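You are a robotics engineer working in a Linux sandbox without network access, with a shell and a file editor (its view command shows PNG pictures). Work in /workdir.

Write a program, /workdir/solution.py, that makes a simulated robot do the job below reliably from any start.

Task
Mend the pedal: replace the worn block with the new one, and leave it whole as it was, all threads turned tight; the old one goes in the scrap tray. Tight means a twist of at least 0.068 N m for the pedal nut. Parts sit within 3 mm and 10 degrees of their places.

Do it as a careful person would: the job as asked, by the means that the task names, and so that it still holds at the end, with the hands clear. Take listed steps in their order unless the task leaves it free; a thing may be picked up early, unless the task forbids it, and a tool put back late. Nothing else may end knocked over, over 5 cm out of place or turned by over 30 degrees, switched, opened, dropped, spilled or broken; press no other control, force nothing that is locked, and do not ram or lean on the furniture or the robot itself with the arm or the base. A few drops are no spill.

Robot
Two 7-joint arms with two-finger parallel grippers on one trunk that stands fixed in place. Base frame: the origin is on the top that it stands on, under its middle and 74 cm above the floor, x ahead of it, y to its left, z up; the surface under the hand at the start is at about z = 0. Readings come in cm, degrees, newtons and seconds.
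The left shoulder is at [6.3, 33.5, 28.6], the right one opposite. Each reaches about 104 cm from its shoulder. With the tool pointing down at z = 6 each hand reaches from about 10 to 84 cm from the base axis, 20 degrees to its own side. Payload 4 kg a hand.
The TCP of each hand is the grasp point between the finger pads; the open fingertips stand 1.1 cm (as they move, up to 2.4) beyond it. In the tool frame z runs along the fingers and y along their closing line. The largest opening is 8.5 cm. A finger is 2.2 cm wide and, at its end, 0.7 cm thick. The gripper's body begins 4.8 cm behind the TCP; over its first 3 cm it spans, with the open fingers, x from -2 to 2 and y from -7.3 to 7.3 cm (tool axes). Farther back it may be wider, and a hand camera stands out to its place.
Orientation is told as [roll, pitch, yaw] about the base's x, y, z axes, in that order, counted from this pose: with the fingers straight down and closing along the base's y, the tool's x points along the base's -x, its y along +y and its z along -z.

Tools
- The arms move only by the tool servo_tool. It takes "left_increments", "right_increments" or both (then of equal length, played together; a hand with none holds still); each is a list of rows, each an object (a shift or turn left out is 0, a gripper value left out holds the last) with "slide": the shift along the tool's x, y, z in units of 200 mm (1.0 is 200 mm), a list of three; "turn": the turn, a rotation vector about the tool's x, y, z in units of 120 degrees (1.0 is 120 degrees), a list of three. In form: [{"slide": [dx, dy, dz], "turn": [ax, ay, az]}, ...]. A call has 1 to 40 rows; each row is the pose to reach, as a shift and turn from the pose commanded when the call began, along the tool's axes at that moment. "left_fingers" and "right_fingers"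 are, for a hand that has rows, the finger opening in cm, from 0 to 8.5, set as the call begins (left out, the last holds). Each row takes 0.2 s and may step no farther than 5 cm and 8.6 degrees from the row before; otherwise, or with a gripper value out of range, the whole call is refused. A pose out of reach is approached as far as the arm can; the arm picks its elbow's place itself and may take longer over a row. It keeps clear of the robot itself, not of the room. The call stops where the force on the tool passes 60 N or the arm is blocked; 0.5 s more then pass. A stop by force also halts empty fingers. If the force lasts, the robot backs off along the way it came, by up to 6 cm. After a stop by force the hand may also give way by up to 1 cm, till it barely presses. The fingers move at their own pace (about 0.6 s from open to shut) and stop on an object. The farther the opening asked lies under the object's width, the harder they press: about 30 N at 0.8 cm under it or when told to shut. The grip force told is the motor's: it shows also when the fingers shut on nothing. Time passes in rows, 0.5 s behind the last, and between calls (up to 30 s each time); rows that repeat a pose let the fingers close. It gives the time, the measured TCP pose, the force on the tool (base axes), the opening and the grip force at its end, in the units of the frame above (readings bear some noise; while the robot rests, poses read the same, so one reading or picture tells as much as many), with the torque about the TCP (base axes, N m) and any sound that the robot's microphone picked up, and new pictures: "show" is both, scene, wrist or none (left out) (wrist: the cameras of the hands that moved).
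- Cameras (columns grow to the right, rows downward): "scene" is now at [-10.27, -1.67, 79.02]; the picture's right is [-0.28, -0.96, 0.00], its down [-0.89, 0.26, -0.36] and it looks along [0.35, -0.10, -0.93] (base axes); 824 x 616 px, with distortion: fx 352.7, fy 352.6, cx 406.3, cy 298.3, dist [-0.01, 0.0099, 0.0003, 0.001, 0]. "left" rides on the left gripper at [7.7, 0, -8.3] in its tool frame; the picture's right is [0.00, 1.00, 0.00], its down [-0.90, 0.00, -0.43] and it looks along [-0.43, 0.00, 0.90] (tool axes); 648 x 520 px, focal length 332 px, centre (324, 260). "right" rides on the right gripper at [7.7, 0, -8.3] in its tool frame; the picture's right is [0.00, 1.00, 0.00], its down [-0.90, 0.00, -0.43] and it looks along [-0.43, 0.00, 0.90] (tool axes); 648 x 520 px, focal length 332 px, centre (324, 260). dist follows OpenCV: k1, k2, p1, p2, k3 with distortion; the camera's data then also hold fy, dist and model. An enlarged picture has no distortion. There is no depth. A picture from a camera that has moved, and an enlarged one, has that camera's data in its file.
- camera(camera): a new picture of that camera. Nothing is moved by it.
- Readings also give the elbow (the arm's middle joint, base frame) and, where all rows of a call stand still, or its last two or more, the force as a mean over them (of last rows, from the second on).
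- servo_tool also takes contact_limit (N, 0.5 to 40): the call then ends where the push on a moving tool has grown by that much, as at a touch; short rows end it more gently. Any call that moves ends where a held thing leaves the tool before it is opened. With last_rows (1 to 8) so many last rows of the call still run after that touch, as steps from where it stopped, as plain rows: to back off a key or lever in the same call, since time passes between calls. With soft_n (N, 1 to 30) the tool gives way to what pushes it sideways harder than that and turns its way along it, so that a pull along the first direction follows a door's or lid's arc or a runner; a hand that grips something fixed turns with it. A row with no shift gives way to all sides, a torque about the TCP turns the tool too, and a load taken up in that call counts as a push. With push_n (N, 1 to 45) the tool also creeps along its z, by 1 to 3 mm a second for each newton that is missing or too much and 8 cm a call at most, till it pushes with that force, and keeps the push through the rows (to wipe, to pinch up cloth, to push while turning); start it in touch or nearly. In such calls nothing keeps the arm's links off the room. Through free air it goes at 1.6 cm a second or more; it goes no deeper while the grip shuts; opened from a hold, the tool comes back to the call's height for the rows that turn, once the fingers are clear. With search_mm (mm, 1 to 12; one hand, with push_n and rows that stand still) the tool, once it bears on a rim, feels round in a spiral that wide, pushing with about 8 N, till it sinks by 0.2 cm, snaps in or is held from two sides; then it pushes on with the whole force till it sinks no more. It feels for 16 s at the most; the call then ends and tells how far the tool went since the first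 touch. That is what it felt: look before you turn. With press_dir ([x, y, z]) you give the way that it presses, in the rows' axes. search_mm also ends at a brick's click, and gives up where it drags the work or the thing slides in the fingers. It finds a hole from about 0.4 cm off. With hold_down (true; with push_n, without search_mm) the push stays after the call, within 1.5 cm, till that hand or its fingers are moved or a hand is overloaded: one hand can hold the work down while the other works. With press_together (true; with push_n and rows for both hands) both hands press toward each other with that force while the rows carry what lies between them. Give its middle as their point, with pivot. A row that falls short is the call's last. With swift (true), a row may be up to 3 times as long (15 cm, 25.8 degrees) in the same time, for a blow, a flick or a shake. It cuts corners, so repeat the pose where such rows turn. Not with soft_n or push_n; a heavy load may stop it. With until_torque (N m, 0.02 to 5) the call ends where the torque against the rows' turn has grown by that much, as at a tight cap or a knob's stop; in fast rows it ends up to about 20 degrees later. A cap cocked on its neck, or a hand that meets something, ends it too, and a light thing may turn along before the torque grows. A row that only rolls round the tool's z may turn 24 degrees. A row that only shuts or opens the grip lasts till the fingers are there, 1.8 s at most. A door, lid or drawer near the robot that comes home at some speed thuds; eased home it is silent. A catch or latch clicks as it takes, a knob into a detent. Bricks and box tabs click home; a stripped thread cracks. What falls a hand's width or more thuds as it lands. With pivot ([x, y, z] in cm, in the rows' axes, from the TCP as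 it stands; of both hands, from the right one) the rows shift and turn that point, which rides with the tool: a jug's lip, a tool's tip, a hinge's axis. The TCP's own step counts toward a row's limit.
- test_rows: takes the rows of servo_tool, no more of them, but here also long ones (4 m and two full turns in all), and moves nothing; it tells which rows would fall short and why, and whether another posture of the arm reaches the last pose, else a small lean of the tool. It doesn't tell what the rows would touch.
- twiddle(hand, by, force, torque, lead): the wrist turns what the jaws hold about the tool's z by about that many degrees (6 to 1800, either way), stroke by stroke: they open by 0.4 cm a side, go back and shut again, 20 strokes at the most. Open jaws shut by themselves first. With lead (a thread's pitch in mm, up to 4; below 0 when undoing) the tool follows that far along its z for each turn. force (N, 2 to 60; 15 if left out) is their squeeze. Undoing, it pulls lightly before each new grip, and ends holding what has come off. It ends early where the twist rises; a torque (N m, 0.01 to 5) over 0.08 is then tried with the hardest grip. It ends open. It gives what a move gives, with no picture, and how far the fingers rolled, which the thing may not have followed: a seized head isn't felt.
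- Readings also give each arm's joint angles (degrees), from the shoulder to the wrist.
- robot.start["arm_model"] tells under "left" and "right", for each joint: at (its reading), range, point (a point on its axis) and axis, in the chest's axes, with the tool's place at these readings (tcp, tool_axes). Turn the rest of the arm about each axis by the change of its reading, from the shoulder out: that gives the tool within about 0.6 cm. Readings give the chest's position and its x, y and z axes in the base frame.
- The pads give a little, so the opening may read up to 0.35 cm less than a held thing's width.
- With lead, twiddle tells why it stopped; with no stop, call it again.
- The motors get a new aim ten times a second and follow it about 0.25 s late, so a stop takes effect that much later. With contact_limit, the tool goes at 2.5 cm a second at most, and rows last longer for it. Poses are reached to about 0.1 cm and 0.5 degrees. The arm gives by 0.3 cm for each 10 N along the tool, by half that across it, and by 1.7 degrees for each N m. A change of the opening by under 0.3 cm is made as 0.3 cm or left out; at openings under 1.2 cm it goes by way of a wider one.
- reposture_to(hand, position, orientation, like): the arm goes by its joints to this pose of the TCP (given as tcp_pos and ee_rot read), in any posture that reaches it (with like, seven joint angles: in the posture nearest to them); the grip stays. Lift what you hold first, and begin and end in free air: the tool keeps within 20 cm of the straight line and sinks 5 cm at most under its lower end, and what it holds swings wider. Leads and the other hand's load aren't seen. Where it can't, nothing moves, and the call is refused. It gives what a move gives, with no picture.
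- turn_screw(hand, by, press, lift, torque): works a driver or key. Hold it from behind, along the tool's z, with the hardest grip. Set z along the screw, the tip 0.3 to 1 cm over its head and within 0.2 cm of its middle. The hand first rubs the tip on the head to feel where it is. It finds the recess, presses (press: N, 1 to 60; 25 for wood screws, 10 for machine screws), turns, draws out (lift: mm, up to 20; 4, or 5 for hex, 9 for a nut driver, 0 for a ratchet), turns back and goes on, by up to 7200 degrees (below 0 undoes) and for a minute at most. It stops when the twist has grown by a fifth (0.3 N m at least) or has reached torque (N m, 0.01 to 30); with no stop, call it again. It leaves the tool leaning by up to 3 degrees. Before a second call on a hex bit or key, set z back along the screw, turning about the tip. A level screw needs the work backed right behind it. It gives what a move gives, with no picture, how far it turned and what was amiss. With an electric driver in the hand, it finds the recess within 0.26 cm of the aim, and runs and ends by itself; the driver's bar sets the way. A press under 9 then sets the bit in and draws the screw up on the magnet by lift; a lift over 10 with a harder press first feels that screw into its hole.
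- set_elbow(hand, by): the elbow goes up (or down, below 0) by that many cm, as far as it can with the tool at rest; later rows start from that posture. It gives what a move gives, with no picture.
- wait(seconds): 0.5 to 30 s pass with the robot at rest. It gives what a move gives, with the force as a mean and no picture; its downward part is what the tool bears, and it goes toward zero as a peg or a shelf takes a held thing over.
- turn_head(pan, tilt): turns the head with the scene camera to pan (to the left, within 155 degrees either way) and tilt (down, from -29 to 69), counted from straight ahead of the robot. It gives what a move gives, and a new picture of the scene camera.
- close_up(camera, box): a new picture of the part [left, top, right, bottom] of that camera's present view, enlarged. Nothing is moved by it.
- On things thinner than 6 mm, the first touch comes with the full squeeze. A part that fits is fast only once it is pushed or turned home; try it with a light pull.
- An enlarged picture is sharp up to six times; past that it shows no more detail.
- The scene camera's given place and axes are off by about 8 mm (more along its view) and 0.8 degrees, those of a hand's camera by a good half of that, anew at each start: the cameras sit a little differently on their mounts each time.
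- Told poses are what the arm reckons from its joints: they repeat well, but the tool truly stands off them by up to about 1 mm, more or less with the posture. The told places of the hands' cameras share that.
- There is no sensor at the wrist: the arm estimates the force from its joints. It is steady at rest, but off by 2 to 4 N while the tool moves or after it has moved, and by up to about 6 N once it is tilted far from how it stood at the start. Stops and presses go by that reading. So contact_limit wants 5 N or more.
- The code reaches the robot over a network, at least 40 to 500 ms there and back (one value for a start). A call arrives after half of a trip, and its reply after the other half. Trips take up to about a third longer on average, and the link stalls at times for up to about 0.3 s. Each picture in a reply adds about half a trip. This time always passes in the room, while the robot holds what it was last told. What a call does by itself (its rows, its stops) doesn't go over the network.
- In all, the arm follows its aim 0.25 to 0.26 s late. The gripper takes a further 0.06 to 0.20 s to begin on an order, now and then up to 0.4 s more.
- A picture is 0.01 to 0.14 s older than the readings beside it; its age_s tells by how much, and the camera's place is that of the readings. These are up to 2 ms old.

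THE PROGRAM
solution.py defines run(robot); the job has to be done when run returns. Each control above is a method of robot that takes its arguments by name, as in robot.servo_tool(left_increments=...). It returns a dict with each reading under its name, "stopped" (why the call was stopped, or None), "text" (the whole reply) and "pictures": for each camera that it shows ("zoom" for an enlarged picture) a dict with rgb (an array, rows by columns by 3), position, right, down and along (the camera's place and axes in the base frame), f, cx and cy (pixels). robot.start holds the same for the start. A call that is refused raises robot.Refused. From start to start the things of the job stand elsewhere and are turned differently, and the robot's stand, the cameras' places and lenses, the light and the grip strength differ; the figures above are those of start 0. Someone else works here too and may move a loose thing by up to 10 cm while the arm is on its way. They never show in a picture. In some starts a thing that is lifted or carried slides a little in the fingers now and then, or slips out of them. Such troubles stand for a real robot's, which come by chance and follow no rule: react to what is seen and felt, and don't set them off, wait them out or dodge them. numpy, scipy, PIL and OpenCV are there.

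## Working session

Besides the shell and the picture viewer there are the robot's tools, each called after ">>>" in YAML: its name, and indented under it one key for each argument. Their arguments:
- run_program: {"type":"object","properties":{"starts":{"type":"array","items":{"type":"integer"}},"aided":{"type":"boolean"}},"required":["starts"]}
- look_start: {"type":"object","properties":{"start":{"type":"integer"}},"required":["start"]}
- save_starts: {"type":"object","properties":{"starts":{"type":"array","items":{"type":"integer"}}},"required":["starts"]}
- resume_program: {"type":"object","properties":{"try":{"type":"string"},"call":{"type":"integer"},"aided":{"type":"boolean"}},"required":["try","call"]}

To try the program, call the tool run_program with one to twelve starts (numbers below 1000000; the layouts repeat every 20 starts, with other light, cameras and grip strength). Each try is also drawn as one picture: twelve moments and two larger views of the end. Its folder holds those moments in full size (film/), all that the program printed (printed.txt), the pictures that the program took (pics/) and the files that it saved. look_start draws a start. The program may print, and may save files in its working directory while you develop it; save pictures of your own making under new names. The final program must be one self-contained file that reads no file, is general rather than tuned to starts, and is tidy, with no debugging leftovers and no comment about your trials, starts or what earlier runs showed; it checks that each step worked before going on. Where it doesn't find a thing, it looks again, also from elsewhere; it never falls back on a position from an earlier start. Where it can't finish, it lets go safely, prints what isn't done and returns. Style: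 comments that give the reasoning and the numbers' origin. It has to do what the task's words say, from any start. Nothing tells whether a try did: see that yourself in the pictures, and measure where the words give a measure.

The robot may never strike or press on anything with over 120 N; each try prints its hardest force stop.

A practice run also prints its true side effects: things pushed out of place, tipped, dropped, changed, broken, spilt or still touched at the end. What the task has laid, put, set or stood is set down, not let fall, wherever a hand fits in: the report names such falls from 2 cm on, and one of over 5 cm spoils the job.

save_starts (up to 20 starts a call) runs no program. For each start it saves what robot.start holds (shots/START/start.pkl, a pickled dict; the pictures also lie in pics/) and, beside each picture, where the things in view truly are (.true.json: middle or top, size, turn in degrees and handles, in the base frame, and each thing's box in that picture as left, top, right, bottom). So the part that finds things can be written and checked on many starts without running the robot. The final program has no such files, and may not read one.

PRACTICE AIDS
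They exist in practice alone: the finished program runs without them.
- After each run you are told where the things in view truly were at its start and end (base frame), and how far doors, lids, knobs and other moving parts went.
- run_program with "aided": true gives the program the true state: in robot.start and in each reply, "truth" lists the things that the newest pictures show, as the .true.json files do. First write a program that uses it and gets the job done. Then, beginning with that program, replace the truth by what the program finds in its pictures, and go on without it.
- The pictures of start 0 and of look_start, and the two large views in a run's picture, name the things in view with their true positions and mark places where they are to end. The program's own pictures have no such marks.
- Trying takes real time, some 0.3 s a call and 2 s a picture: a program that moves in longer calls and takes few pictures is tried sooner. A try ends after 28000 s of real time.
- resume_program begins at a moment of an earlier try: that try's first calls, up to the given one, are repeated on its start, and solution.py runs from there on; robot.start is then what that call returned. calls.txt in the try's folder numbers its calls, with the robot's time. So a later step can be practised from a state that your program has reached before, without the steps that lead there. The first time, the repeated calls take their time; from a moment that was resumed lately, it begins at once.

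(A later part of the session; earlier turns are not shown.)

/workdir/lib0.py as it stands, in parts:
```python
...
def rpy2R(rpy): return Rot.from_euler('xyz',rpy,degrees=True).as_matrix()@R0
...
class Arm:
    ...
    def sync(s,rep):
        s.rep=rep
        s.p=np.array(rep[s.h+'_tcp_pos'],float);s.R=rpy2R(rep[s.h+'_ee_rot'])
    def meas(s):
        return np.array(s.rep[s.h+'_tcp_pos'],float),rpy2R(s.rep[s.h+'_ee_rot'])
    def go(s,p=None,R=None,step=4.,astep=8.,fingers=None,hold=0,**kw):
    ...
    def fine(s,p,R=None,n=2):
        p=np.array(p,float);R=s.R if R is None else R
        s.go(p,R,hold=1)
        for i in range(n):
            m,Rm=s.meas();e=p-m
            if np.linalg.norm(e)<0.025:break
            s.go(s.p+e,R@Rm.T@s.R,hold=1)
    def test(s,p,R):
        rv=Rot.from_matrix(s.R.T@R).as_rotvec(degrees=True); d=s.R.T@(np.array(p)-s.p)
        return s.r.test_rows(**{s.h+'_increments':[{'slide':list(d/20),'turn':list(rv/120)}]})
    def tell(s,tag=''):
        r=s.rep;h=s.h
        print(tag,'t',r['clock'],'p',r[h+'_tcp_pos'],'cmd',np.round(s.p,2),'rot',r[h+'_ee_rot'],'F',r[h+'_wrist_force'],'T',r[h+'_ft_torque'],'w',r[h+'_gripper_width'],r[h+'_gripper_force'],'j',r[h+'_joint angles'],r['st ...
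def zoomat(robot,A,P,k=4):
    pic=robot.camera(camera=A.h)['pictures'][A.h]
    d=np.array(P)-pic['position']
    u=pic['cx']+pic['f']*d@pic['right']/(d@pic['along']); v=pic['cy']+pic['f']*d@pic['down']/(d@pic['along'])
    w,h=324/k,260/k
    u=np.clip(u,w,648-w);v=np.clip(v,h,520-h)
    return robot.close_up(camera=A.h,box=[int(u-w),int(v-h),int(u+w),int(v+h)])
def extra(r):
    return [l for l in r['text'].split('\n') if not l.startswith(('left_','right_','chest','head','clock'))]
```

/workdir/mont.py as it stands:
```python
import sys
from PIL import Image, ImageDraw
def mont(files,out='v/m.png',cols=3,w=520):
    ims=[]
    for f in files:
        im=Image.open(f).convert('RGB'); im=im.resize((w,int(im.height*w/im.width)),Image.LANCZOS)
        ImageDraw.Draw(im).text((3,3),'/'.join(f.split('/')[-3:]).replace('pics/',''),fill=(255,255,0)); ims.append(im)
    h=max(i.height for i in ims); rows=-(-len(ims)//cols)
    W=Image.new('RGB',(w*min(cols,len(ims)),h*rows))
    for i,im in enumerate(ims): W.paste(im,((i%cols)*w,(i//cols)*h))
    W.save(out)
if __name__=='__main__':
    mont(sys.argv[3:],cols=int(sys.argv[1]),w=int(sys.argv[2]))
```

>>> resume_program:
  try: "runs/008_start0"
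  call: 111
  aided: true

```text
start 0: the program ran to its end; ended at 599 s after 43 calls; force stops 0; side effects: none; picture: runs/009_start0/film.png
truly, at the start (base frame, cm): rubber block middle [23.5, 11.3, 9.4], turned -90.0 degrees; new block middle [31.2, 9.4, 4.7], turned -78.0 degrees; end plate middle [23.5, 8.0, 13.3], turned -90.0 degrees; pedal nut middle [23.5, 11.3, 14.0], turned -90.0 degrees; pedal nut middle [23.5, 4.7, 14.0], turned -90.0 degrees; pedal cap middle [23.5, 8.0, 14.2], turned -90.0 degrees; worn block middle [23.5, 4.7, 9.4], turned -90.0 degrees; ped scrap top [23.0, -8.5, 1.3], turned -90.0 degrees; pedal leaflet middle [51.1, 2.3, 13.3], turned -91.0 degrees; scrap tray middle [23.0, -8.5, 2.3], turned -90.0 degrees; pedal body middle [23.5, 8.0, 7.5], turned -90.0 degrees
truly, at the end (base frame, cm): rubber block middle [23.5, 11.3, 9.4], turned -90.0 degrees; new block middle [23.5, 4.6, 9.4], turned 0.0 degrees; end plate middle [15.4, -1.0, 1.1], turned -90.0 degrees; pedal nut middle [17.3, 22.5, 1.5], turned 131.0 degrees; pedal nut middle [16.5, 21.2, 1.5], turned -120.0 degrees; pedal cap middle [16.6, 17.1, 1.6], turned -91.0 degrees; worn block middle [22.9, -8.5, 5.1], turned -90.0 degrees; ped scrap top [23.0, -8.5, 1.3], turned -90.0 degrees; pedal body middle [23.5, 8.0, 7.5], turned -90.0 degrees; pedal board middle [23.0, 8.0, 0.8], turned -90.0 degrees; scrap tray middle [23.0, -8.5, 2.3], turned -90.0 degrees; pedal leaflet middle [51.1, 2.3, 13.3], turned -91.0 degrees
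51.5, 82.9, 30.7, 73.2, -72.7] None
 t 553.1 p [31.23, 9.4, 8.84] cmd [31.17  9.39  8.85] rot [0.1, 0.0, -168.0] F [0.3, -0.8, 2.4] T [0.16, 0.03, 0.14] w 3.72 0.0 j [33.2, 47.7, -44.3, 93.1, 38.8, 55.7, -79.0] None
 t 554.9 p [31.23, 9.4, 8.84] cmd [31.17  9.39  8.85] rot [0.1, 0.0, -168.0] F [0.3, -0.6, 2.2] T [0.16, 0.02, 0.12] w 2.32 23.2 j [33.2, 47.7, -44.3, 93.1, 38.8, 55.7, -79.0] None
 t 557.1 p [31.22, 9.39, 23.95] cmd [31.2  9.4 24. ] rot [-0.2, 0.1, -168.0] F [0.6, -0.3, 0.5] T [0.07, -0.01, -0.03] w 2.32 23.3 j [29.7, 37.5, -52.4, 81.1, 29.9, 75.6, -71.6] None
 t 563.8 p [23.52, 4.69, 22.47] cmd [23.53  4.68 22.57] rot [0.2, -0.1, -90.2] F [0.0, -0.7, -0.2] T [0.16, -0.07, 0.03] w 2.32 23.2 j [20.3, 40.1, -75.5, 97.5, 40.4, 75.1, -14.4] None
 t 568.3 p [23.49, 4.68, 20.88] cmd [23.5  4.7 21. ] rot [0.2, -0.1, -90.2] F [0.5, 0.1, 1.6] T [0.03, 0.05, 0.14] w 2.32 23.2 j [20.9, 41.0, -74.3, 99.2, 41.5, 72.9, -15.3] None
 t 573.1 p [23.45, 4.67, 13.54] cmd [23.45  4.67 13.54] rot [0.2, -0.1, -90.2] F [0.3, 0.1, 3.0] T [0.07, -0.05, 0.07] w 2.32 23.1 j [24.1, 46.1, -67.8, 105.7, 48.5, 63.4, -20.7] stopped in row 20 (right hand): the force on the tool changed by as much as was asked; the commanded pose now lies on the row's line, as far along as the tool got
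["right joints allow a turn about the tool's z of: [240.0, -220.0]", "stopped in row 20 (right hand): the force on the tool changed by as much as was asked; the commanded pose now lies on the row's line, as far along as the tool got"]
 t 574.8 p [23.45, 4.67, 13.53] cmd [23.45  4.67 13.54] rot [0.2, -0.1, -90.2] F [0.2, 0.2, 2.3] T [0.07, -0.06, 0.07] w 3.64 0.0 j [24.1, 46.1, -67.8, 105.7, 48.5, 63.4, -20.7] None
 t 583.0 p [15.47, -1.02, 3.37] cmd [15.39 -1.01  3.39] rot [0.1, -0.1, -90.2] F [0.6, -0.6, 1.5] T [0.07, 0.07, 0.1] w 4.04 0.0 j [36.9, 47.1, -53.6, 126.2, 63.6, 41.3, -46.5] None
 t 584.5 p [15.4, -0.98, 3.58] cmd [15.39 -1.01  3.39] rot [0.0, 0.0, -90.1] F [-0.5, -0.2, 6.8] T [-0.01, 0.07, -0.05] w 2.44 1.0 j [36.6, 46.8, -54.0, 126.2, 63.2, 41.4, -46.0] None
 t 593.1 p [23.42, 8.08, 16.96] cmd [23.43  8.12 16.92] rot [0.2, -0.2, -90.4] F [0.0, -1.3, 1.9] T [0.25, -0.05, 0.07] w 2.72 0.1 j [28.1, 45.3, -67.6, 96.9, 44.7, 69.6, -17.4] None
 t 598.0 p [23.5, 7.97, 15.22] cmd [23.5  8.  15.2] rot [0.2, -0.3, -90.4] F [0.6, 0.0, 1.5] T [-0.03, 0.06, 0.18] w 2.72 0.0 j [28.5, 46.3, -66.1, 98.5, 46.0, 67.2, -18.3] None
["right joints allow a turn about the tool's z of: [240.0, -210.0]"]
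```

```bash
cd /workdir; cat runs/009_start0/calls.txt | tail -3; python3 mont.py 4 400 $(ls runs/009_start0/pics/*.png | tail -16| grep -v 'left')
```

```text
152 598.0 s servo_tool
153 598.2 s camera
154 598.5 s close_up
```

View /workdir/v/m.png

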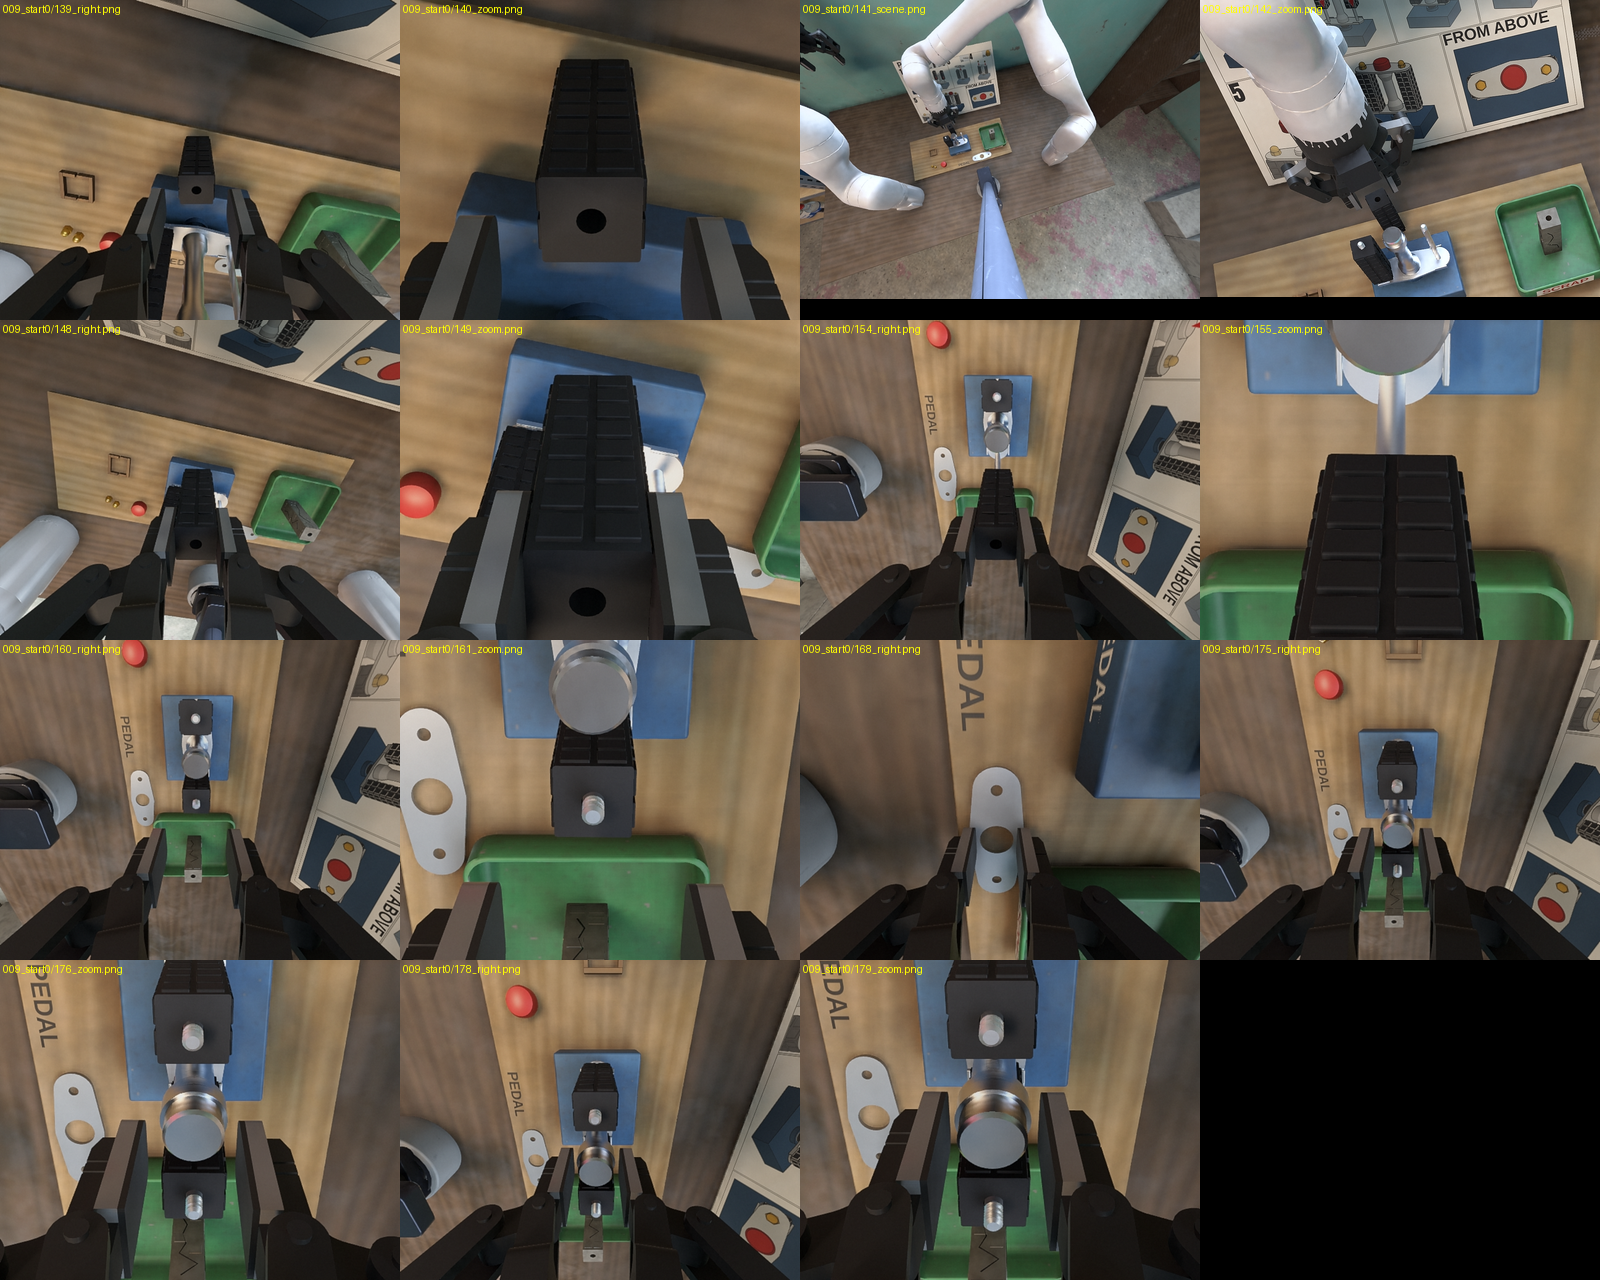

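```bash
cd /workdir && cat lib0.py > solution.py; cat >> solution.py <<'EOF'
def run(robot):
    A=Arm(robot,'right')
    Rm=rpy2R([0,0,-90])
    A.go([23.5,8,21]);A.go([33,-3,21]);A.go([37,-3,5]);
    for w in (0,1.0,1.8,2.6,3.4,4.2,5.0,6.5,8.5):
        A.go([37,-3,3.2],fingers=w,hold=3)
        r=A.go([37,-3,0.5],step=0.1,contact_limit=5)
        m=A.meas()[0]
        r=A.go(m-[0,0,0.3],hold=3)
        print(w,r['right_gripper_width'],m,r['right_tcp_pos'],r['right_mean force'],r['right_ee_rot'])
    A.go([37,-3,22])
    A.go([23.5,8,21],fingers=4.2)
    A.go([15.4,-1,21],fingers=4.0);A.go([15.4,-1,6]);A.fine([15.4,-1,3.6]);A.tell()
    r=A.go([15.4,-1,2.5],step=0.1,contact_limit=5);A.tell()
    A.go(A.p+[0,0,0.08],hold=1)
    A.go(fingers=2.6,hold=2,show='wrist');A.tell()
    c=np.array([23.5,8.0,13.5])
    A.go([15.0,-1,6]);A.go([15.0,-1,19]);A.go([23.5,8,19]);A.fine([23.5,8,17]);A.tell();zoomat(robot,A,c,2)
    r=A.go([23.5,8,15.0],step=0.1,contact_limit=6);A.tell();print(extra(r));zoomat(robot,A,c,2)
EOF
```

```text
(no output)
```

>>> resume_program:
  try: "runs/009_start0"
  call: 152
  aided: true

```text
start 0: the program ran to its end; ended at 689 s after 50 calls; force stops 0; side effects: ped plate is still touched; picture: runs/010_start0/film.png
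truly, at the start (base frame, cm): rubber block middle [23.5, 11.3, 9.4], turned -90.0 degrees; new block middle [31.2, 9.4, 4.7], turned -78.0 degrees; end plate middle [23.5, 8.0, 13.3], turned -90.0 degrees; pedal nut middle [23.5, 11.3, 14.0], turned -90.0 degrees; pedal nut middle [23.5, 4.7, 14.0], turned -90.0 degrees; pedal cap middle [23.5, 8.0, 14.2], turned -90.0 degrees; worn block middle [23.5, 4.7, 9.4], turned -90.0 degrees; ped scrap top [23.0, -8.5, 1.3], turned -90.0 degrees; pedal leaflet middle [51.1, 2.3, 13.3], turned -91.0 degrees; scrap tray middle [23.0, -8.5, 2.3], turned -90.0 degrees; pedal body middle [23.5, 8.0, 7.5], turned -90.0 degrees
truly, at the end (base frame, cm): rubber block middle [23.4, 11.3, 9.4], turned -90.0 degrees; new block middle [23.4, 4.6, 9.4], turned -1.0 degrees; end plate middle [23.5, 8.0, 13.4], turned -90.0 degrees; pedal nut middle [17.3, 22.5, 1.5], turned 131.0 degrees; pedal nut middle [16.5, 21.2, 1.5], turned -120.0 degrees; pedal cap middle [16.6, 17.1, 1.6], turned -91.0 degrees; worn block middle [22.9, -8.5, 5.1], turned -90.0 degrees; ped scrap top [22.9, -8.5, 1.3], turned -90.0 degrees; pedal body middle [23.4, 8.0, 7.5], turned -90.0 degrees; pedal board middle [22.9, 8.0, 0.8], turned -90.0 degrees; scrap tray middle [22.9, -8.5, 2.3], turned -90.0 degrees; pedal leaflet middle [51.6, 2.4, 13.3], turned -90.0 degrees
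0 0.0 [37.06 -2.99  2.38] [37.06, -2.99, 2.38] [-0.14, -1.58, 7.77] [0.2, -0.2, -90.4]
1.0 1.0 [37.01 -2.94  2.43] [37.02, -2.94, 2.43] [-0.74, -2.52, 8.74] [0.2, -0.1, -90.4]
1.8 1.84 [36.97 -3.    2.41] [36.98, -3.0, 2.41] [-0.02, -2.54, 8.07] [0.1, -0.1, -90.3]
2.6 2.64 [37.03 -3.02  2.39] [37.04, -3.01, 2.38] [-1.11, -1.18, 7.28] [0.1, -0.1, -90.3]
3.4 3.48 [37.04 -3.04  2.31] [37.03, -3.04, 2.31] [0.29, -2.25, 7.43] [0.1, -0.1, -90.3]
4.2 4.2 [36.98 -2.97  2.21] [37.0, -2.97, 2.2] [0.02, -2.64, 8.47] [0.0, -0.1, -90.3]
5.0 5.04 [36.99 -3.01  2.12] [37.02, -3.0, 2.1] [0.91, -0.83, 7.46] [0.1, -0.2, -90.2]
6.5 6.6 [37.   -3.02  2.07] [37.04, -3.01, 2.04] [0.88, -1.47, 8.41] [-0.2, -0.1, -90.1]
8.5 8.56 [37.01 -2.95  1.99] [37.01, -2.94, 1.94] [-0.98, -1.61, 6.82] [-0.2, -0.2, -90.1]
 t 671.0 p [15.39, -1.01, 3.61] cmd [15.41 -0.98  3.69] rot [0.1, -0.3, -90.4] F [0.6, 0.4, 0.8] T [-0.02, 0.08, 0.15] w 3.92 0.0 j [39.4, 44.3, -49.2, 126.0, 59.3, 38.1, -42.6] None
 t 673.3 p [15.32, -0.99, 3.14] cmd [15.32 -0.99  3.14] rot [0.0, -0.3, -90.4] F [0.3, -0.5, 1.6] T [0.16, -0.01, 0.12] w 3.92 0.1 j [40.0, 44.7, -48.4, 126.2, 60.2, 37.4, -43.4] stopped in row 8 (right hand): the force on the tool changed by as much as was asked; the commanded pose now lies on the row's line, as far along as the tool got
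 t 676.0 p [15.34, -1.01, 3.29] cmd [15.32 -0.99  3.22] rot [0.0, -0.3, -90.4] F [-0.1, -0.5, 2.1] T [0.08, -0.02, 0.06] w 3.4 23.1 j [39.8, 44.6, -48.6, 126.1, 59.9, 37.5, -43.1] None
 t 683.3 p [23.51, 8.02, 16.99] cmd [23.52  8.04 16.96] rot [0.1, -0.4, -90.3] F [0.4, -0.6, 0.3] T [0.12, -0.06, 0.03] w 3.4 22.5 j [29.6, 42.6, -62.8, 96.8, 40.9, 67.1, -13.9] None
 t 688.3 p [23.45, 8.0, 15.6] cmd [23.45  8.   15.6 ] rot [0.1, -0.3, -90.3] F [0.1, 0.6, 2.2] T [-0.1, -0.09, 0.11] w 3.4 22.5 j [30.2, 43.4, -61.6, 98.1, 41.9, 65.2, -14.8] stopped in row 18 (right hand): the force on the tool changed by as much as was asked; the commanded pose now lies on the row's line, as far along as the tool got
["right joints allow a turn about the tool's z of: [240.0, -210.0]", "stopped in row 18 (right hand): the force on the tool changed by as much as was asked; the commanded pose now lies on the row's line, as far along as the tool got"]
```

```bash
cd /workdir; cat runs/010_start0/calls.txt | tail -3; python3 mont.py 3 500 $(ls runs/010_start0/pics/*.png | tail -5| grep -v 'left')
```

```text
200 688.3 s servo_tool
201 688.5 s camera
202 688.8 s close_up
```

View /workdir/v/m.png

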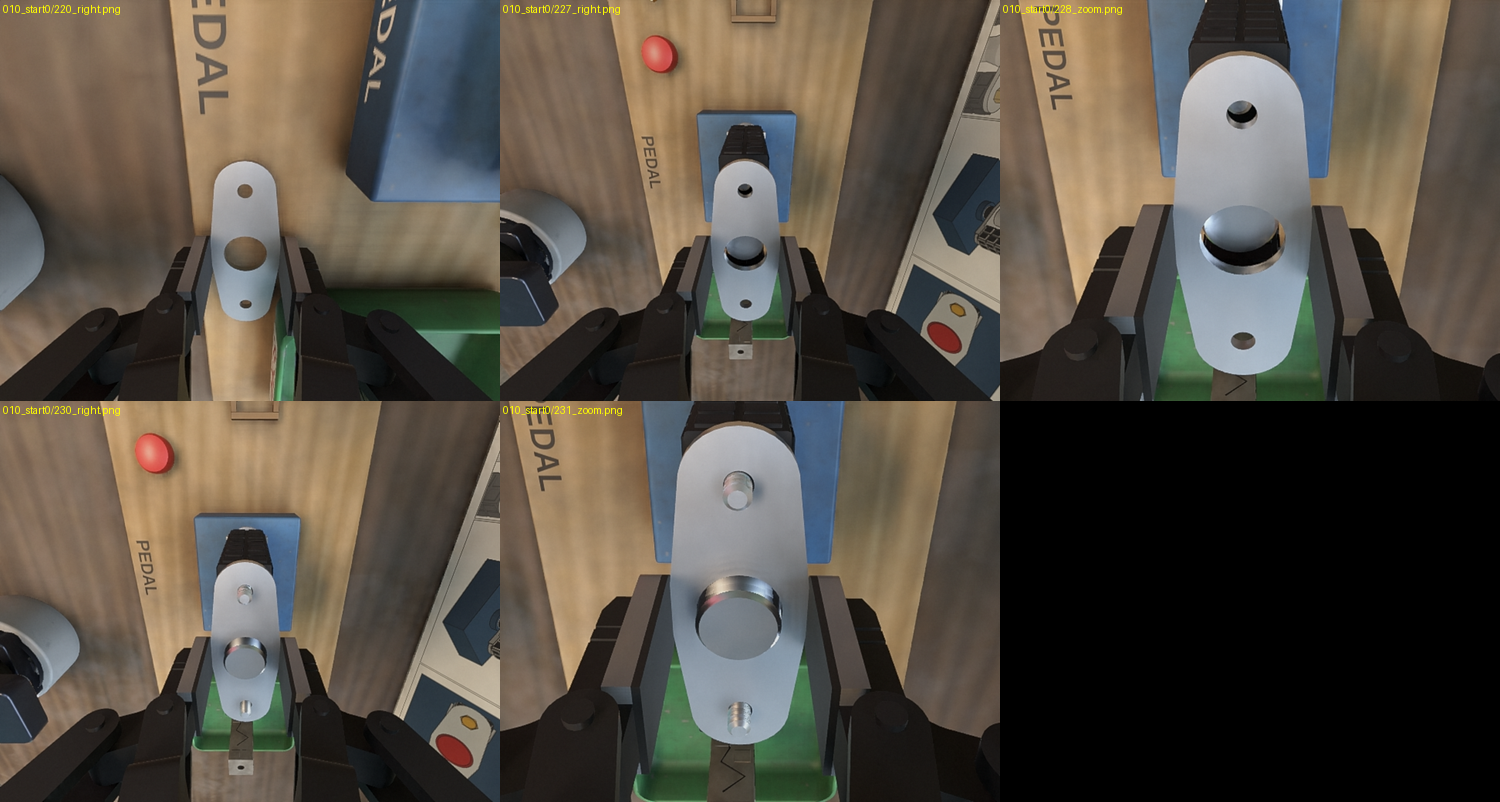

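```bash
cd /workdir && python3 - <<'EOF'
s=open('lib0.py').read()
s=s.replace("    def test(","""    def roll(s,deg,dz=0,step=24,**kw):
        n=int(np.ceil(abs(deg)/step))
        rows=[{'slide':[0,0,dz*(i+1)/n/20],'turn':[0,0,deg*(i+1)/n/120]} for i in range(n)]
        t=s.rep['clock']
        rep=s.r.servo_tool(**{s.h+'_increments':rows},**kw);s.rep=rep
        if rep['stopped'] or 'push_n' in kw: s.sync(rep)
        else:
            s.p=s.p+s.R[:,2]*dz; s.R=s.R@Rot.from_euler('z',deg,degrees=True).as_matrix()
        return rep
    def test(""")
open('lib0.py','w').write(s)
EOF
cat lib0.py > solution.py; cat >> solution.py <<'EOF'
def run(robot):
    A=Arm(robot,'right')
    Rm=rpy2R([0,0,-90])
    c=np.array([23.45,8.0,13.5])
    A.go(fingers=4.4,hold=2);A.go(c+[0,0,7])
    L=Arm(robot,'left');L.go([35,55,35]);L.tell()
    A.go([16.5,21.2,20],Rm,fingers=1.6);A.go([16.5,21.2,5]);A.fine([16.5,21.1,3.42]);A.tell()
    A.go(fingers=0.2,hold=2);A.tell()
    zoomat(robot,A,[16.5,21.2,1],5)
    A.go([16.5,21.2,19]);
    n=c+[0,-3.3,0]
    A.go(n+[0,0,5.5],rpy2R([0,0,0]));A.go(None,rpy2R([0,0,60]))
    A.fine(n+[0,0,3.6]);A.tell();zoomat(robot,A,n+[0,0,1],5)
    r=A.go(n+[0,0,2.6],step=0.1,contact_limit=5);A.tell();zoomat(robot,A,n+[0,0,1],5)
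    r=A.roll(300,push_n=4);A.tell();print(extra(r));zoomat(robot,A,n+[0,0,1],5)
    A.go(A.p+[0,0,0.2],hold=2);A.tell()
    A.go(A.p-[0,0,0.2],hold=2);A.tell()
    for k in range(3):
        A.go(fingers=1.9);A.tell()
        r=A.roll(-300);A.tell()
        A.go(fingers=0.2);A.tell()
        r=A.roll(300,dz=0.083,until_torque=0.05);A.tell();print(extra(r))
    zoomat(robot,A,n+[0,0,1],5)
EOF
```

```text
(no output)
```

>>> resume_program:
  try: "runs/010_start0"
  call: 200
  aided: true

```text
start 0: the program ran to its end; ended at 758 s after 41 calls; force stops 0; side effects: ped nut1 is still touched; picture: runs/011_start0/film.png
truly, at the start (base frame, cm): rubber block middle [23.5, 11.3, 9.4], turned -90.0 degrees; new block middle [31.2, 9.4, 4.7], turned -78.0 degrees; end plate middle [23.5, 8.0, 13.3], turned -90.0 degrees; pedal nut middle [23.5, 11.3, 14.0], turned -90.0 degrees; pedal nut middle [23.5, 4.7, 14.0], turned -90.0 degrees; pedal cap middle [23.5, 8.0, 14.2], turned -90.0 degrees; worn block middle [23.5, 4.7, 9.4], turned -90.0 degrees; ped scrap top [23.0, -8.5, 1.3], turned -90.0 degrees; pedal leaflet middle [51.1, 2.3, 13.3], turned -91.0 degrees; scrap tray middle [23.0, -8.5, 2.3], turned -90.0 degrees; pedal body middle [23.5, 8.0, 7.5], turned -90.0 degrees
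truly, at the end (base frame, cm): rubber block middle [23.4, 11.2, 9.4], turned -91.0 degrees; new block middle [23.3, 4.6, 9.4], turned -1.0 degrees; end plate middle [23.4, 8.0, 13.4], turned -91.0 degrees; pedal nut middle [16.8, 22.8, 1.5], turned 127.0 degrees; pedal nut middle [23.3, 4.7, 14.4], turned 162.0 degrees; pedal cap middle [16.6, 17.1, 1.6], turned -91.0 degrees; worn block middle [22.9, -8.5, 5.1], turned -90.0 degrees; ped scrap top [22.9, -8.5, 1.3], turned -90.0 degrees; pedal body middle [23.4, 8.0, 7.5], turned -91.0 degrees; pedal board middle [22.9, 8.0, 0.8], turned -90.0 degrees; scrap tray middle [22.9, -8.5, 2.3], turned -90.0 degrees; pedal leaflet middle [51.6, 2.4, 13.3], turned -90.0 degrees
92 0.0 j [52.7, 25.4, -16.8, 104.4, 8.8, 51.6, -133.7] None
 t 733.7 p [23.48, 4.72, 16.27] cmd [23.39  4.72 16.35] rot [0.3, 0.3, 59.9] F [1.1, -0.1, 1.4] T [0.03, 0.17, 0.1] w 1.92 0.0 j [20.7, 65.5, -96.1, 103.1, 64.4, 89.9, 114.8] None
 t 734.9 p [23.45, 4.69, 16.24] cmd [23.39  4.72 16.35] rot [0.2, 0.0, 59.8] F [1.0, -1.9, 1.0] T [0.24, -0.01, 0.08] w 1.0 20.1 j [20.6, 65.4, -96.1, 103.5, 64.6, 89.7, 114.4] None
 t 736.4 p [23.46, 4.72, 16.21] cmd [23.46  4.72 16.21] rot [-0.3, 0.6, 8.2] F [0.9, -0.9, 1.2] T [-0.01, -0.12, 0.15] w 1.0 20.5 j [24.4, 41.3, -65.2, 103.0, 41.2, 64.2, 84.2] stopped in row 4 (right hand): the torque grew by the amount asked; the commanded pose is now the measured one
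["right joints allow a turn about the tool's z of: [340.0, -120.0]", 'stopped in row 4 (right hand): the torque grew by the amount asked; the commanded pose is now the measured one']
 t 737.5 p [23.46, 4.72, 16.2] cmd [23.46  4.72 16.21] rot [-0.2, 0.6, 8.4] F [0.7, -0.4, 0.8] T [0.09, 0.01, 0.16] w 1.96 0.0 j [24.3, 41.4, -65.4, 103.1, 41.3, 64.2, 84.3] None
 t 740.4 p [23.41, 4.64, 16.2] cmd [23.46  4.72 16.21] rot [0.6, -0.1, 131.3] F [-0.4, 1.5, 1.1] T [-0.14, -0.19, 0.13] w 1.96 0.0 j [28.4, 86.0, -119.5, 103.4, 77.5, 117.3, 175.2] None
 t 741.5 p [23.45, 4.67, 16.21] cmd [23.46  4.72 16.21] rot [0.4, -0.1, 131.2] F [1.2, 2.9, 1.2] T [-0.05, -0.23, 0.1] w 1.0 24.7 j [28.4, 85.9, -119.5, 103.4, 77.6, 117.3, 175.2] None
 t 746.5 p [23.43, 4.7, 16.11] cmd [23.46  4.72 16.13] rot [0.1, -0.5, -168.7] F [0.4, -0.2, 0.3] T [-0.07, -0.17, 0.09] w 1.0 24.6 j [111.4, 43.6, 77.0, 106.5, -45.9, 69.7, -7.7] None
["right joints allow a turn about the tool's z of: [0.0, -290.0]"]
 t 747.6 p [23.43, 4.7, 16.11] cmd [23.46  4.72 16.13] rot [0.1, -0.5, -168.6] F [-0.1, 0.2, 0.2] T [-0.01, -0.17, 0.09] w 1.92 0.0 j [111.4, 43.6, 76.9, 106.4, -45.9, 69.7, -7.7] None
 t 752.2 p [23.41, 4.66, 16.08] cmd [23.46  4.72 16.13] rot [0.5, -0.2, 131.3] F [0.9, -0.5, 1.2] T [0.17, 0.0, 0.15] w 1.92 0.0 j [28.3, 86.1, -119.4, 103.5, 77.7, 117.2, 175.3] None
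 t 753.3 p [23.41, 4.68, 16.04] cmd [23.46  4.72 16.13] rot [0.4, -0.1, 131.4] F [1.3, 0.1, 0.7] T [0.11, 0.04, 0.18] w 1.0 19.4 j [28.4, 86.0, -119.2, 103.6, 77.8, 117.1, 175.3] None
 t 757.7 p [23.34, 4.66, 15.96] cmd [23.46  4.72 16.04] rot [0.1, -0.7, -168.4] F [2.7, -1.3, -0.1] T [0.02, 0.11, 0.13] w 1.0 19.6 j [111.3, 43.9, 77.0, 106.5, -46.2, 70.0, -7.2] None
["right joints allow a turn about the tool's z of: [0.0, -290.0]"]
```

```bash
cd /workdir; cat runs/011_start0/printed.txt | cut -c1-260; python3 mont.py 3 500 $(ls runs/011_start0/pics/*zoom.png | tail -5)
```

```text
 t 693.1 p [34.93, 55.02, 34.96] cmd [35. 55. 35.] rot [-0.1, -0.1, 0.0] F [3.4, 0.3, -0.1] T [0.04, 0.49, -0.14] w 8.52 0.0 j [13.6, 10.1, 61.9, 92.4, -9.1, 82.9, -131.0] None
 t 699.4 p [16.51, 21.08, 3.31] cmd [16.37 20.97  3.02] rot [0.0, -0.2, -90.0] F [2.3, -1.2, 8.3] T [0.19, -0.02, 0.02] w 1.64 0.0 j [53.8, 61.3, -50.1, 81.8, 50.4, 60.9, -24.3] None
 t 701.1 p [16.42, 21.12, 3.32] cmd [16.37 20.97  3.02] rot [0.0, -0.2, -90.0] F [0.5, -0.7, 7.8] T [0.25, -0.18, 0.12] w 1.0 29.3 j [53.9, 61.3, -50.1, 81.8, 50.3, 60.9, -24.3] None
 t 712.0 p [23.4, 4.71, 17.09] cmd [23.38  4.75 17.13] rot [0.3, 0.0, 60.0] F [-0.7, 0.4, 1.0] T [-0.03, -0.15, 0.13] w 1.0 28.5 j [20.3, 63.6, -95.7, 102.8, 62.9, 89.1, 115.7] None
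 t 715.0 p [23.46, 4.72, 16.45] cmd [23.46  4.72 16.45] rot [0.2, 0.0, 60.0] F [0.8, 0.9, 1.6] T [-0.09, 0.06, 0.2] w 1.0 29.1 j [20.4, 64.0, -95.1, 103.3, 63.5, 88.4, 115.5] stopped in row 8 (right hand): the force on the tool changed by as much as was asked;
 t 724.1 p [23.39, 4.72, 16.35] cmd [23.39  4.72 16.35] rot [0.0, -0.3, 119.8] F [-2.5, -1.9, 3.0] T [0.06, -0.01, 0.15] w 1.0 29.7 j [52.7, 25.1, -16.9, 104.7, 8.8, 51.3, -133.7] None
["right joints allow a turn about the tool's z of: [90.0, -360.0]"]
 t 726.1 p [23.39, 4.72, 16.36] cmd [23.39  4.72 16.55] rot [0.0, -0.4, 120.0] F [-2.5, -0.6, -1.3] T [0.14, 0.01, 0.15] w 1.0 29.3 j [52.6, 25.1, -16.9, 104.6, 8.8, 51.3, -133.5] None
 t 727.4 p [23.4, 4.73, 16.35] cmd [23.39  4.72 16.35] rot [0.0, -0.4, 120.0] F [-3.1, -1.6, 2.8] T [0.11, 0.01, 0.14] w 1.0 29.1 j [52.6, 25.1, -16.9, 104.6, 8.7, 51.3, -133.5] None
 t 728.5 p [23.47, 4.67, 16.21] cmd [23.39  4.72 16.35] rot [0.2, -0.1, 119.8] F [0.1, 0.2, 1.0] T [0.06, 0.04, 0.15] w 1.92 0.0 j [52.7, 25.4, -16.8, 104.4, 8.8, 51.6, -133.7] None
 t 733.7 p [23.48, 4.72, 16.27] cmd [23.39  4.72 16.35] rot [0.3, 0.3, 59.9] F [1.1, -0.1, 1.4] T [0.03, 0.17, 0.1] w 1.92 0.0 j [20.7, 65.5, -96.1, 103.1, 64.4, 89.9, 114.8] None
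 t 734.9 p [23.45, 4.69, 16.24] cmd [23.39  4.72 16.35] rot [0.2, 0.0, 59.8] F [1.0, -1.9, 1.0] T [0.24, -0.01, 0.08] w 1.0 20.1 j [20.6, 65.4, -96.1, 103.5, 64.6, 89.7, 114.4] None
 t 736.4 p [23.46, 4.72, 16.21] cmd [23.46  4.72 16.21] rot [-0.3, 0.6, 8.2] F [0.9, -0.9, 1.2] T [-0.01, -0.12, 0.15] w 1.0 20.5 j [24.4, 41.3, -65.2, 103.0, 41.2, 64.2, 84.2] stopped in row 4 (right hand): the torque grew by the amount asked; the commanded p
["right joints allow a turn about the tool's z of: [340.0, -120.0]", 'stopped in row 4 (right hand): the torque grew by the amount asked; the commanded pose is now the measured one']
 t 737.5 p [23.46, 4.72, 16.2] cmd [23.46  4.72 16.21] rot [-0.2, 0.6, 8.4] F [0.7, -0.4, 0.8] T [0.09, 0.01, 0.16] w 1.96 0.0 j [24.3, 41.4, -65.4, 103.1, 41.3, 64.2, 84.3] None
 t 740.4 p [23.41, 4.64, 16.2] cmd [23.46  4.72 16.21] rot [0.6, -0.1, 131.3] F [-0.4, 1.5, 1.1] T [-0.14, -0.19, 0.13] w 1.96 0.0 j [28.4, 86.0, -119.5, 103.4, 77.5, 117.3, 175.2] None
 t 741.5 p [23.45, 4.67, 16.21] cmd [23.46  4.72 16.21] rot [0.4, -0.1, 131.2] F [1.2, 2.9, 1.2] T [-0.05, -0.23, 0.1] w 1.0 24.7 j [28.4, 85.9, -119.5, 103.4, 77.6, 117.3, 175.2] None
 t 746.5 p [23.43, 4.7, 16.11] cmd [23.46  4.72 16.13] rot [0.1, -0.5, -168.7] F [0.4, -0.2, 0.3] T [-0.07, -0.17, 0.09] w 1.0 24.6 j [111.4, 43.6, 77.0, 106.5, -45.9, 69.7, -7.7] None
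["right joints allow a turn about the tool's z of: [0.0, -290.0]"]
 t 747.6 p [23.43, 4.7, 16.11] cmd [23.46  4.72 16.13] rot [0.1, -0.5, -168.6] F [-0.1, 0.2, 0.2] T [-0.01, -0.17, 0.09] w 1.92 0.0 j [111.4, 43.6, 76.9, 106.4, -45.9, 69.7, -7.7] None
 t 752.2 p [23.41, 4.66, 16.08] cmd [23.46  4.72 16.13] rot [0.5, -0.2, 131.3] F [0.9, -0.5, 1.2] T [0.17, 0.0, 0.15] w 1.92 0.0 j [28.3, 86.1, -119.4, 103.5, 77.7, 117.2, 175.3] None
 t 753.3 p [23.41, 4.68, 16.04] cmd [23.46  4.72 16.13] rot [0.4, -0.1, 131.4] F [1.3, 0.1, 0.7] T [0.11, 0.04, 0.18] w 1.0 19.4 j [28.4, 86.0, -119.2, 103.6, 77.8, 117.1, 175.3] None
 t 757.7 p [23.34, 4.66, 15.96] cmd [23.46  4.72 16.04] rot [0.1, -0.7, -168.4] F [2.7, -1.3, -0.1] T [0.02, 0.11, 0.13] w 1.0 19.6 j [111.3, 43.9, 77.0, 106.5, -46.2, 70.0, -7.2] None
["right joints allow a turn about the tool's z of: [0.0, -290.0]"]
```

View /workdir/v/m.png

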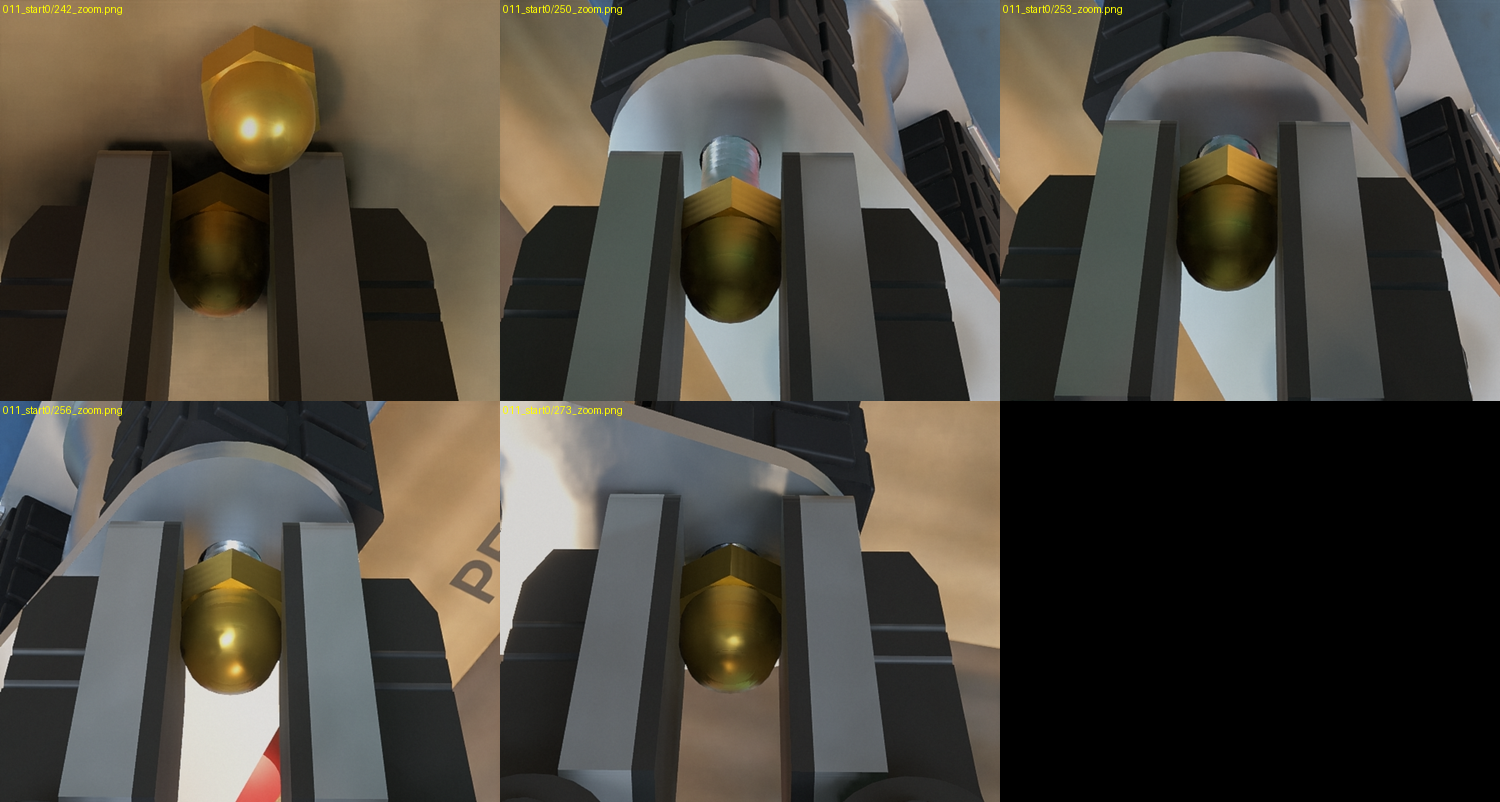

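```bash
cd /workdir; cat lib0.py > solution.py; cat >> solution.py <<'EOF'
def run(robot):
    A=Arm(robot,'right')
    Rm=rpy2R([0,0,-90])
    c=np.array([23.4,8.0,13.5])
    n=c+[0,-3.3,0]
    A.go(fingers=1.9);A.go(A.p+[0,0,0.1])
    A.roll(-120,step=8);A.tell()
    for k in range(4):
        r=robot.twiddle(hand='right',by=1800,lead=1.0,force=15,torque=0.1);A.sync(r);A.tell();print(extra(r))
        zoomat(robot,A,n,5)
        if r['stopped']: break
    r=robot.twiddle(hand='right',by=60,lead=1.0,force=15,torque=0.1);A.sync(r);A.tell();print(extra(r))
    zoomat(robot,A,n,5)
    A.go(fingers=0.0,hold=3);A.tell()
    for k in range(8):
        A.roll(2);r=robot.wait(seconds=0.5);A.rep=r;A.tell()
    zoomat(robot,A,n,5)
    A.go(fingers=1.9,hold=3);A.tell()
    A.go(A.p+[0,0,5]);
EOF
```

```text
(no output)
```

>>> resume_program:
  try: "runs/011_start0"
  call: 239
  aided: true

```text
start 0: the program ran to its end; ended at 882 s after 33 calls; force stops 0; side effects: none; picture: runs/012_start0/film.png
truly, at the start (base frame, cm): rubber block middle [23.5, 11.3, 9.4], turned -90.0 degrees; new block middle [31.2, 9.4, 4.7], turned -78.0 degrees; end plate middle [23.5, 8.0, 13.3], turned -90.0 degrees; pedal nut middle [23.5, 11.3, 14.0], turned -90.0 degrees; pedal nut middle [23.5, 4.7, 14.0], turned -90.0 degrees; pedal cap middle [23.5, 8.0, 14.2], turned -90.0 degrees; worn block middle [23.5, 4.7, 9.4], turned -90.0 degrees; ped scrap top [23.0, -8.5, 1.3], turned -90.0 degrees; pedal leaflet middle [51.1, 2.3, 13.3], turned -91.0 degrees; scrap tray middle [23.0, -8.5, 2.3], turned -90.0 degrees; pedal body middle [23.5, 8.0, 7.5], turned -90.0 degrees
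truly, at the end (base frame, cm): rubber block middle [23.6, 11.1, 9.4], turned -88.0 degrees; new block middle [23.8, 4.5, 9.4], turned 2.0 degrees; end plate middle [23.7, 7.8, 13.4], turned -88.0 degrees; pedal nut middle [16.8, 22.8, 1.5], turned 127.0 degrees; pedal nut middle [23.9, 4.5, 14.2], turned -159.0 degrees; pedal cap middle [16.6, 17.2, 1.6], turned -91.0 degrees; worn block middle [22.8, -8.4, 5.1], turned -90.0 degrees; ped scrap top [22.9, -8.5, 1.3], turned -90.0 degrees; pedal body middle [23.7, 7.8, 7.5], turned -88.0 degrees; pedal board middle [22.9, 8.0, 0.8], turned -90.0 degrees; scrap tray middle [22.9, -8.5, 2.3], turned -90.0 degrees; pedal leaflet middle [51.6, 2.4, 13.3], turned -90.0 degrees
 24.0, 8.8, 106.1, -4.5, 49.8, -34.6] None
['fingers rolled: 641.0', 'strokes: 8']
 t 845.3 p [23.83, 4.47, 15.93] cmd [23.83  4.47 15.93] rot [-0.1, -0.2, 96.6] F [0.8, 1.2, 1.2] T [-0.14, -0.03, 0.08] w 1.64 0.0 j [88.7, 26.3, 34.0, 106.6, -18.3, 52.3, -129.6] the twist at the wrist rose to the torque asked for
['fingers rolled: 66.0', 'strokes: 3', 'stopped: the twist at the wrist rose to the torque asked for']
 t 858.9 p [23.83, 4.46, 15.95] cmd [23.83  4.46 15.95] rot [-0.4, -0.2, 97.4] F [-0.4, 0.3, 1.0] T [-0.04, -0.11, 0.12] w 1.84 0.0 j [88.1, 26.0, 32.7, 106.6, -17.3, 52.0, -129.8] None
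['fingers rolled: 60.0', 'strokes: 2']
 t 861.5 p [23.83, 4.46, 15.95] cmd [23.83  4.46 15.95] rot [-0.4, -0.2, 97.4] F [-0.4, 0.3, 1.0] T [-0.05, -0.1, 0.13] w 1.16 29.8 j [88.1, 26.0, 32.8, 106.6, -17.3, 52.0, -129.9] None
 t 863.6 p [23.83, 4.46, 15.95] cmd [23.83  4.46 15.95] rot [-0.4, -0.2, 95.7] F [0.1, -1.0, 1.2] T [0.17, -0.09, 0.03] w 1.16 29.6 j [88.4, 26.1, 33.2, 106.6, -17.5, 52.0, -131.3] None
 t 865.7 p [23.83, 4.46, 15.95] cmd [23.83  4.46 15.95] rot [-0.4, -0.2, 93.7] F [0.7, -0.1, 0.3] T [0.03, 0.16, -0.01] w 1.16 30.0 j [88.7, 26.2, 33.7, 106.6, -17.8, 52.1, -133.1] None
 t 867.8 p [23.83, 4.46, 15.94] cmd [23.83  4.46 15.95] rot [-0.4, -0.2, 91.7] F [0.5, 0.4, 0.5] T [-0.06, -0.01, -0.05] w 1.16 29.5 j [89.1, 26.3, 34.2, 106.7, -18.1, 52.2, -134.8] None
 t 869.9 p [23.83, 4.46, 15.94] cmd [23.83  4.46 15.95] rot [-0.4, -0.2, 89.5] F [0.1, -0.1, 1.0] T [-0.04, -0.09, 0.06] w 1.16 29.6 j [89.5, 26.4, 34.8, 106.6, -18.4, 52.3, -136.7] None
 t 872.1 p [23.83, 4.46, 15.94] cmd [23.83  4.46 15.95] rot [-0.4, -0.2, 87.8] F [-0.2, 0.1, 0.4] T [-0.04, -0.03, 0.13] w 1.16 29.4 j [89.8, 26.5, 35.2, 106.7, -18.6, 52.3, -138.2] None
 t 874.2 p [23.83, 4.46, 15.94] cmd [23.83  4.46 15.95] rot [-0.4, -0.2, 85.4] F [-0.2, 0.3, 0.8] T [-0.13, -0.08, 0.1] w 1.16 30.1 j [90.2, 26.6, 35.8, 106.7, -19.0, 52.5, -140.2] None
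 t 876.3 p [23.83, 4.46, 15.94] cmd [23.83  4.46 15.95] rot [-0.3, -0.2, 83.6] F [1.4, 0.8, -0.1] T [-0.09, 0.15, 0.03] w 1.16 29.6 j [90.5, 26.7, 36.3, 106.7, -19.3, 52.6, -141.8] None
 t 878.4 p [23.83, 4.47, 15.94] cmd [23.83  4.46 15.95] rot [-0.3, -0.2, 81.6] F [1.2, 0.3, 0.9] T [0.03, 0.1, 0.03] w 1.16 30.3 j [90.8, 26.8, 36.8, 106.7, -19.6, 52.7, -143.5] None
 t 880.8 p [23.83, 4.46, 15.94] cmd [23.83  4.46 15.95] rot [-0.3, -0.2, 81.6] F [0.8, 0.2, 1.2] T [0.04, 0.11, 0.02] w 1.92 0.1 j [90.8, 26.8, 36.8, 106.7, -19.6, 52.7, -143.5] None
```

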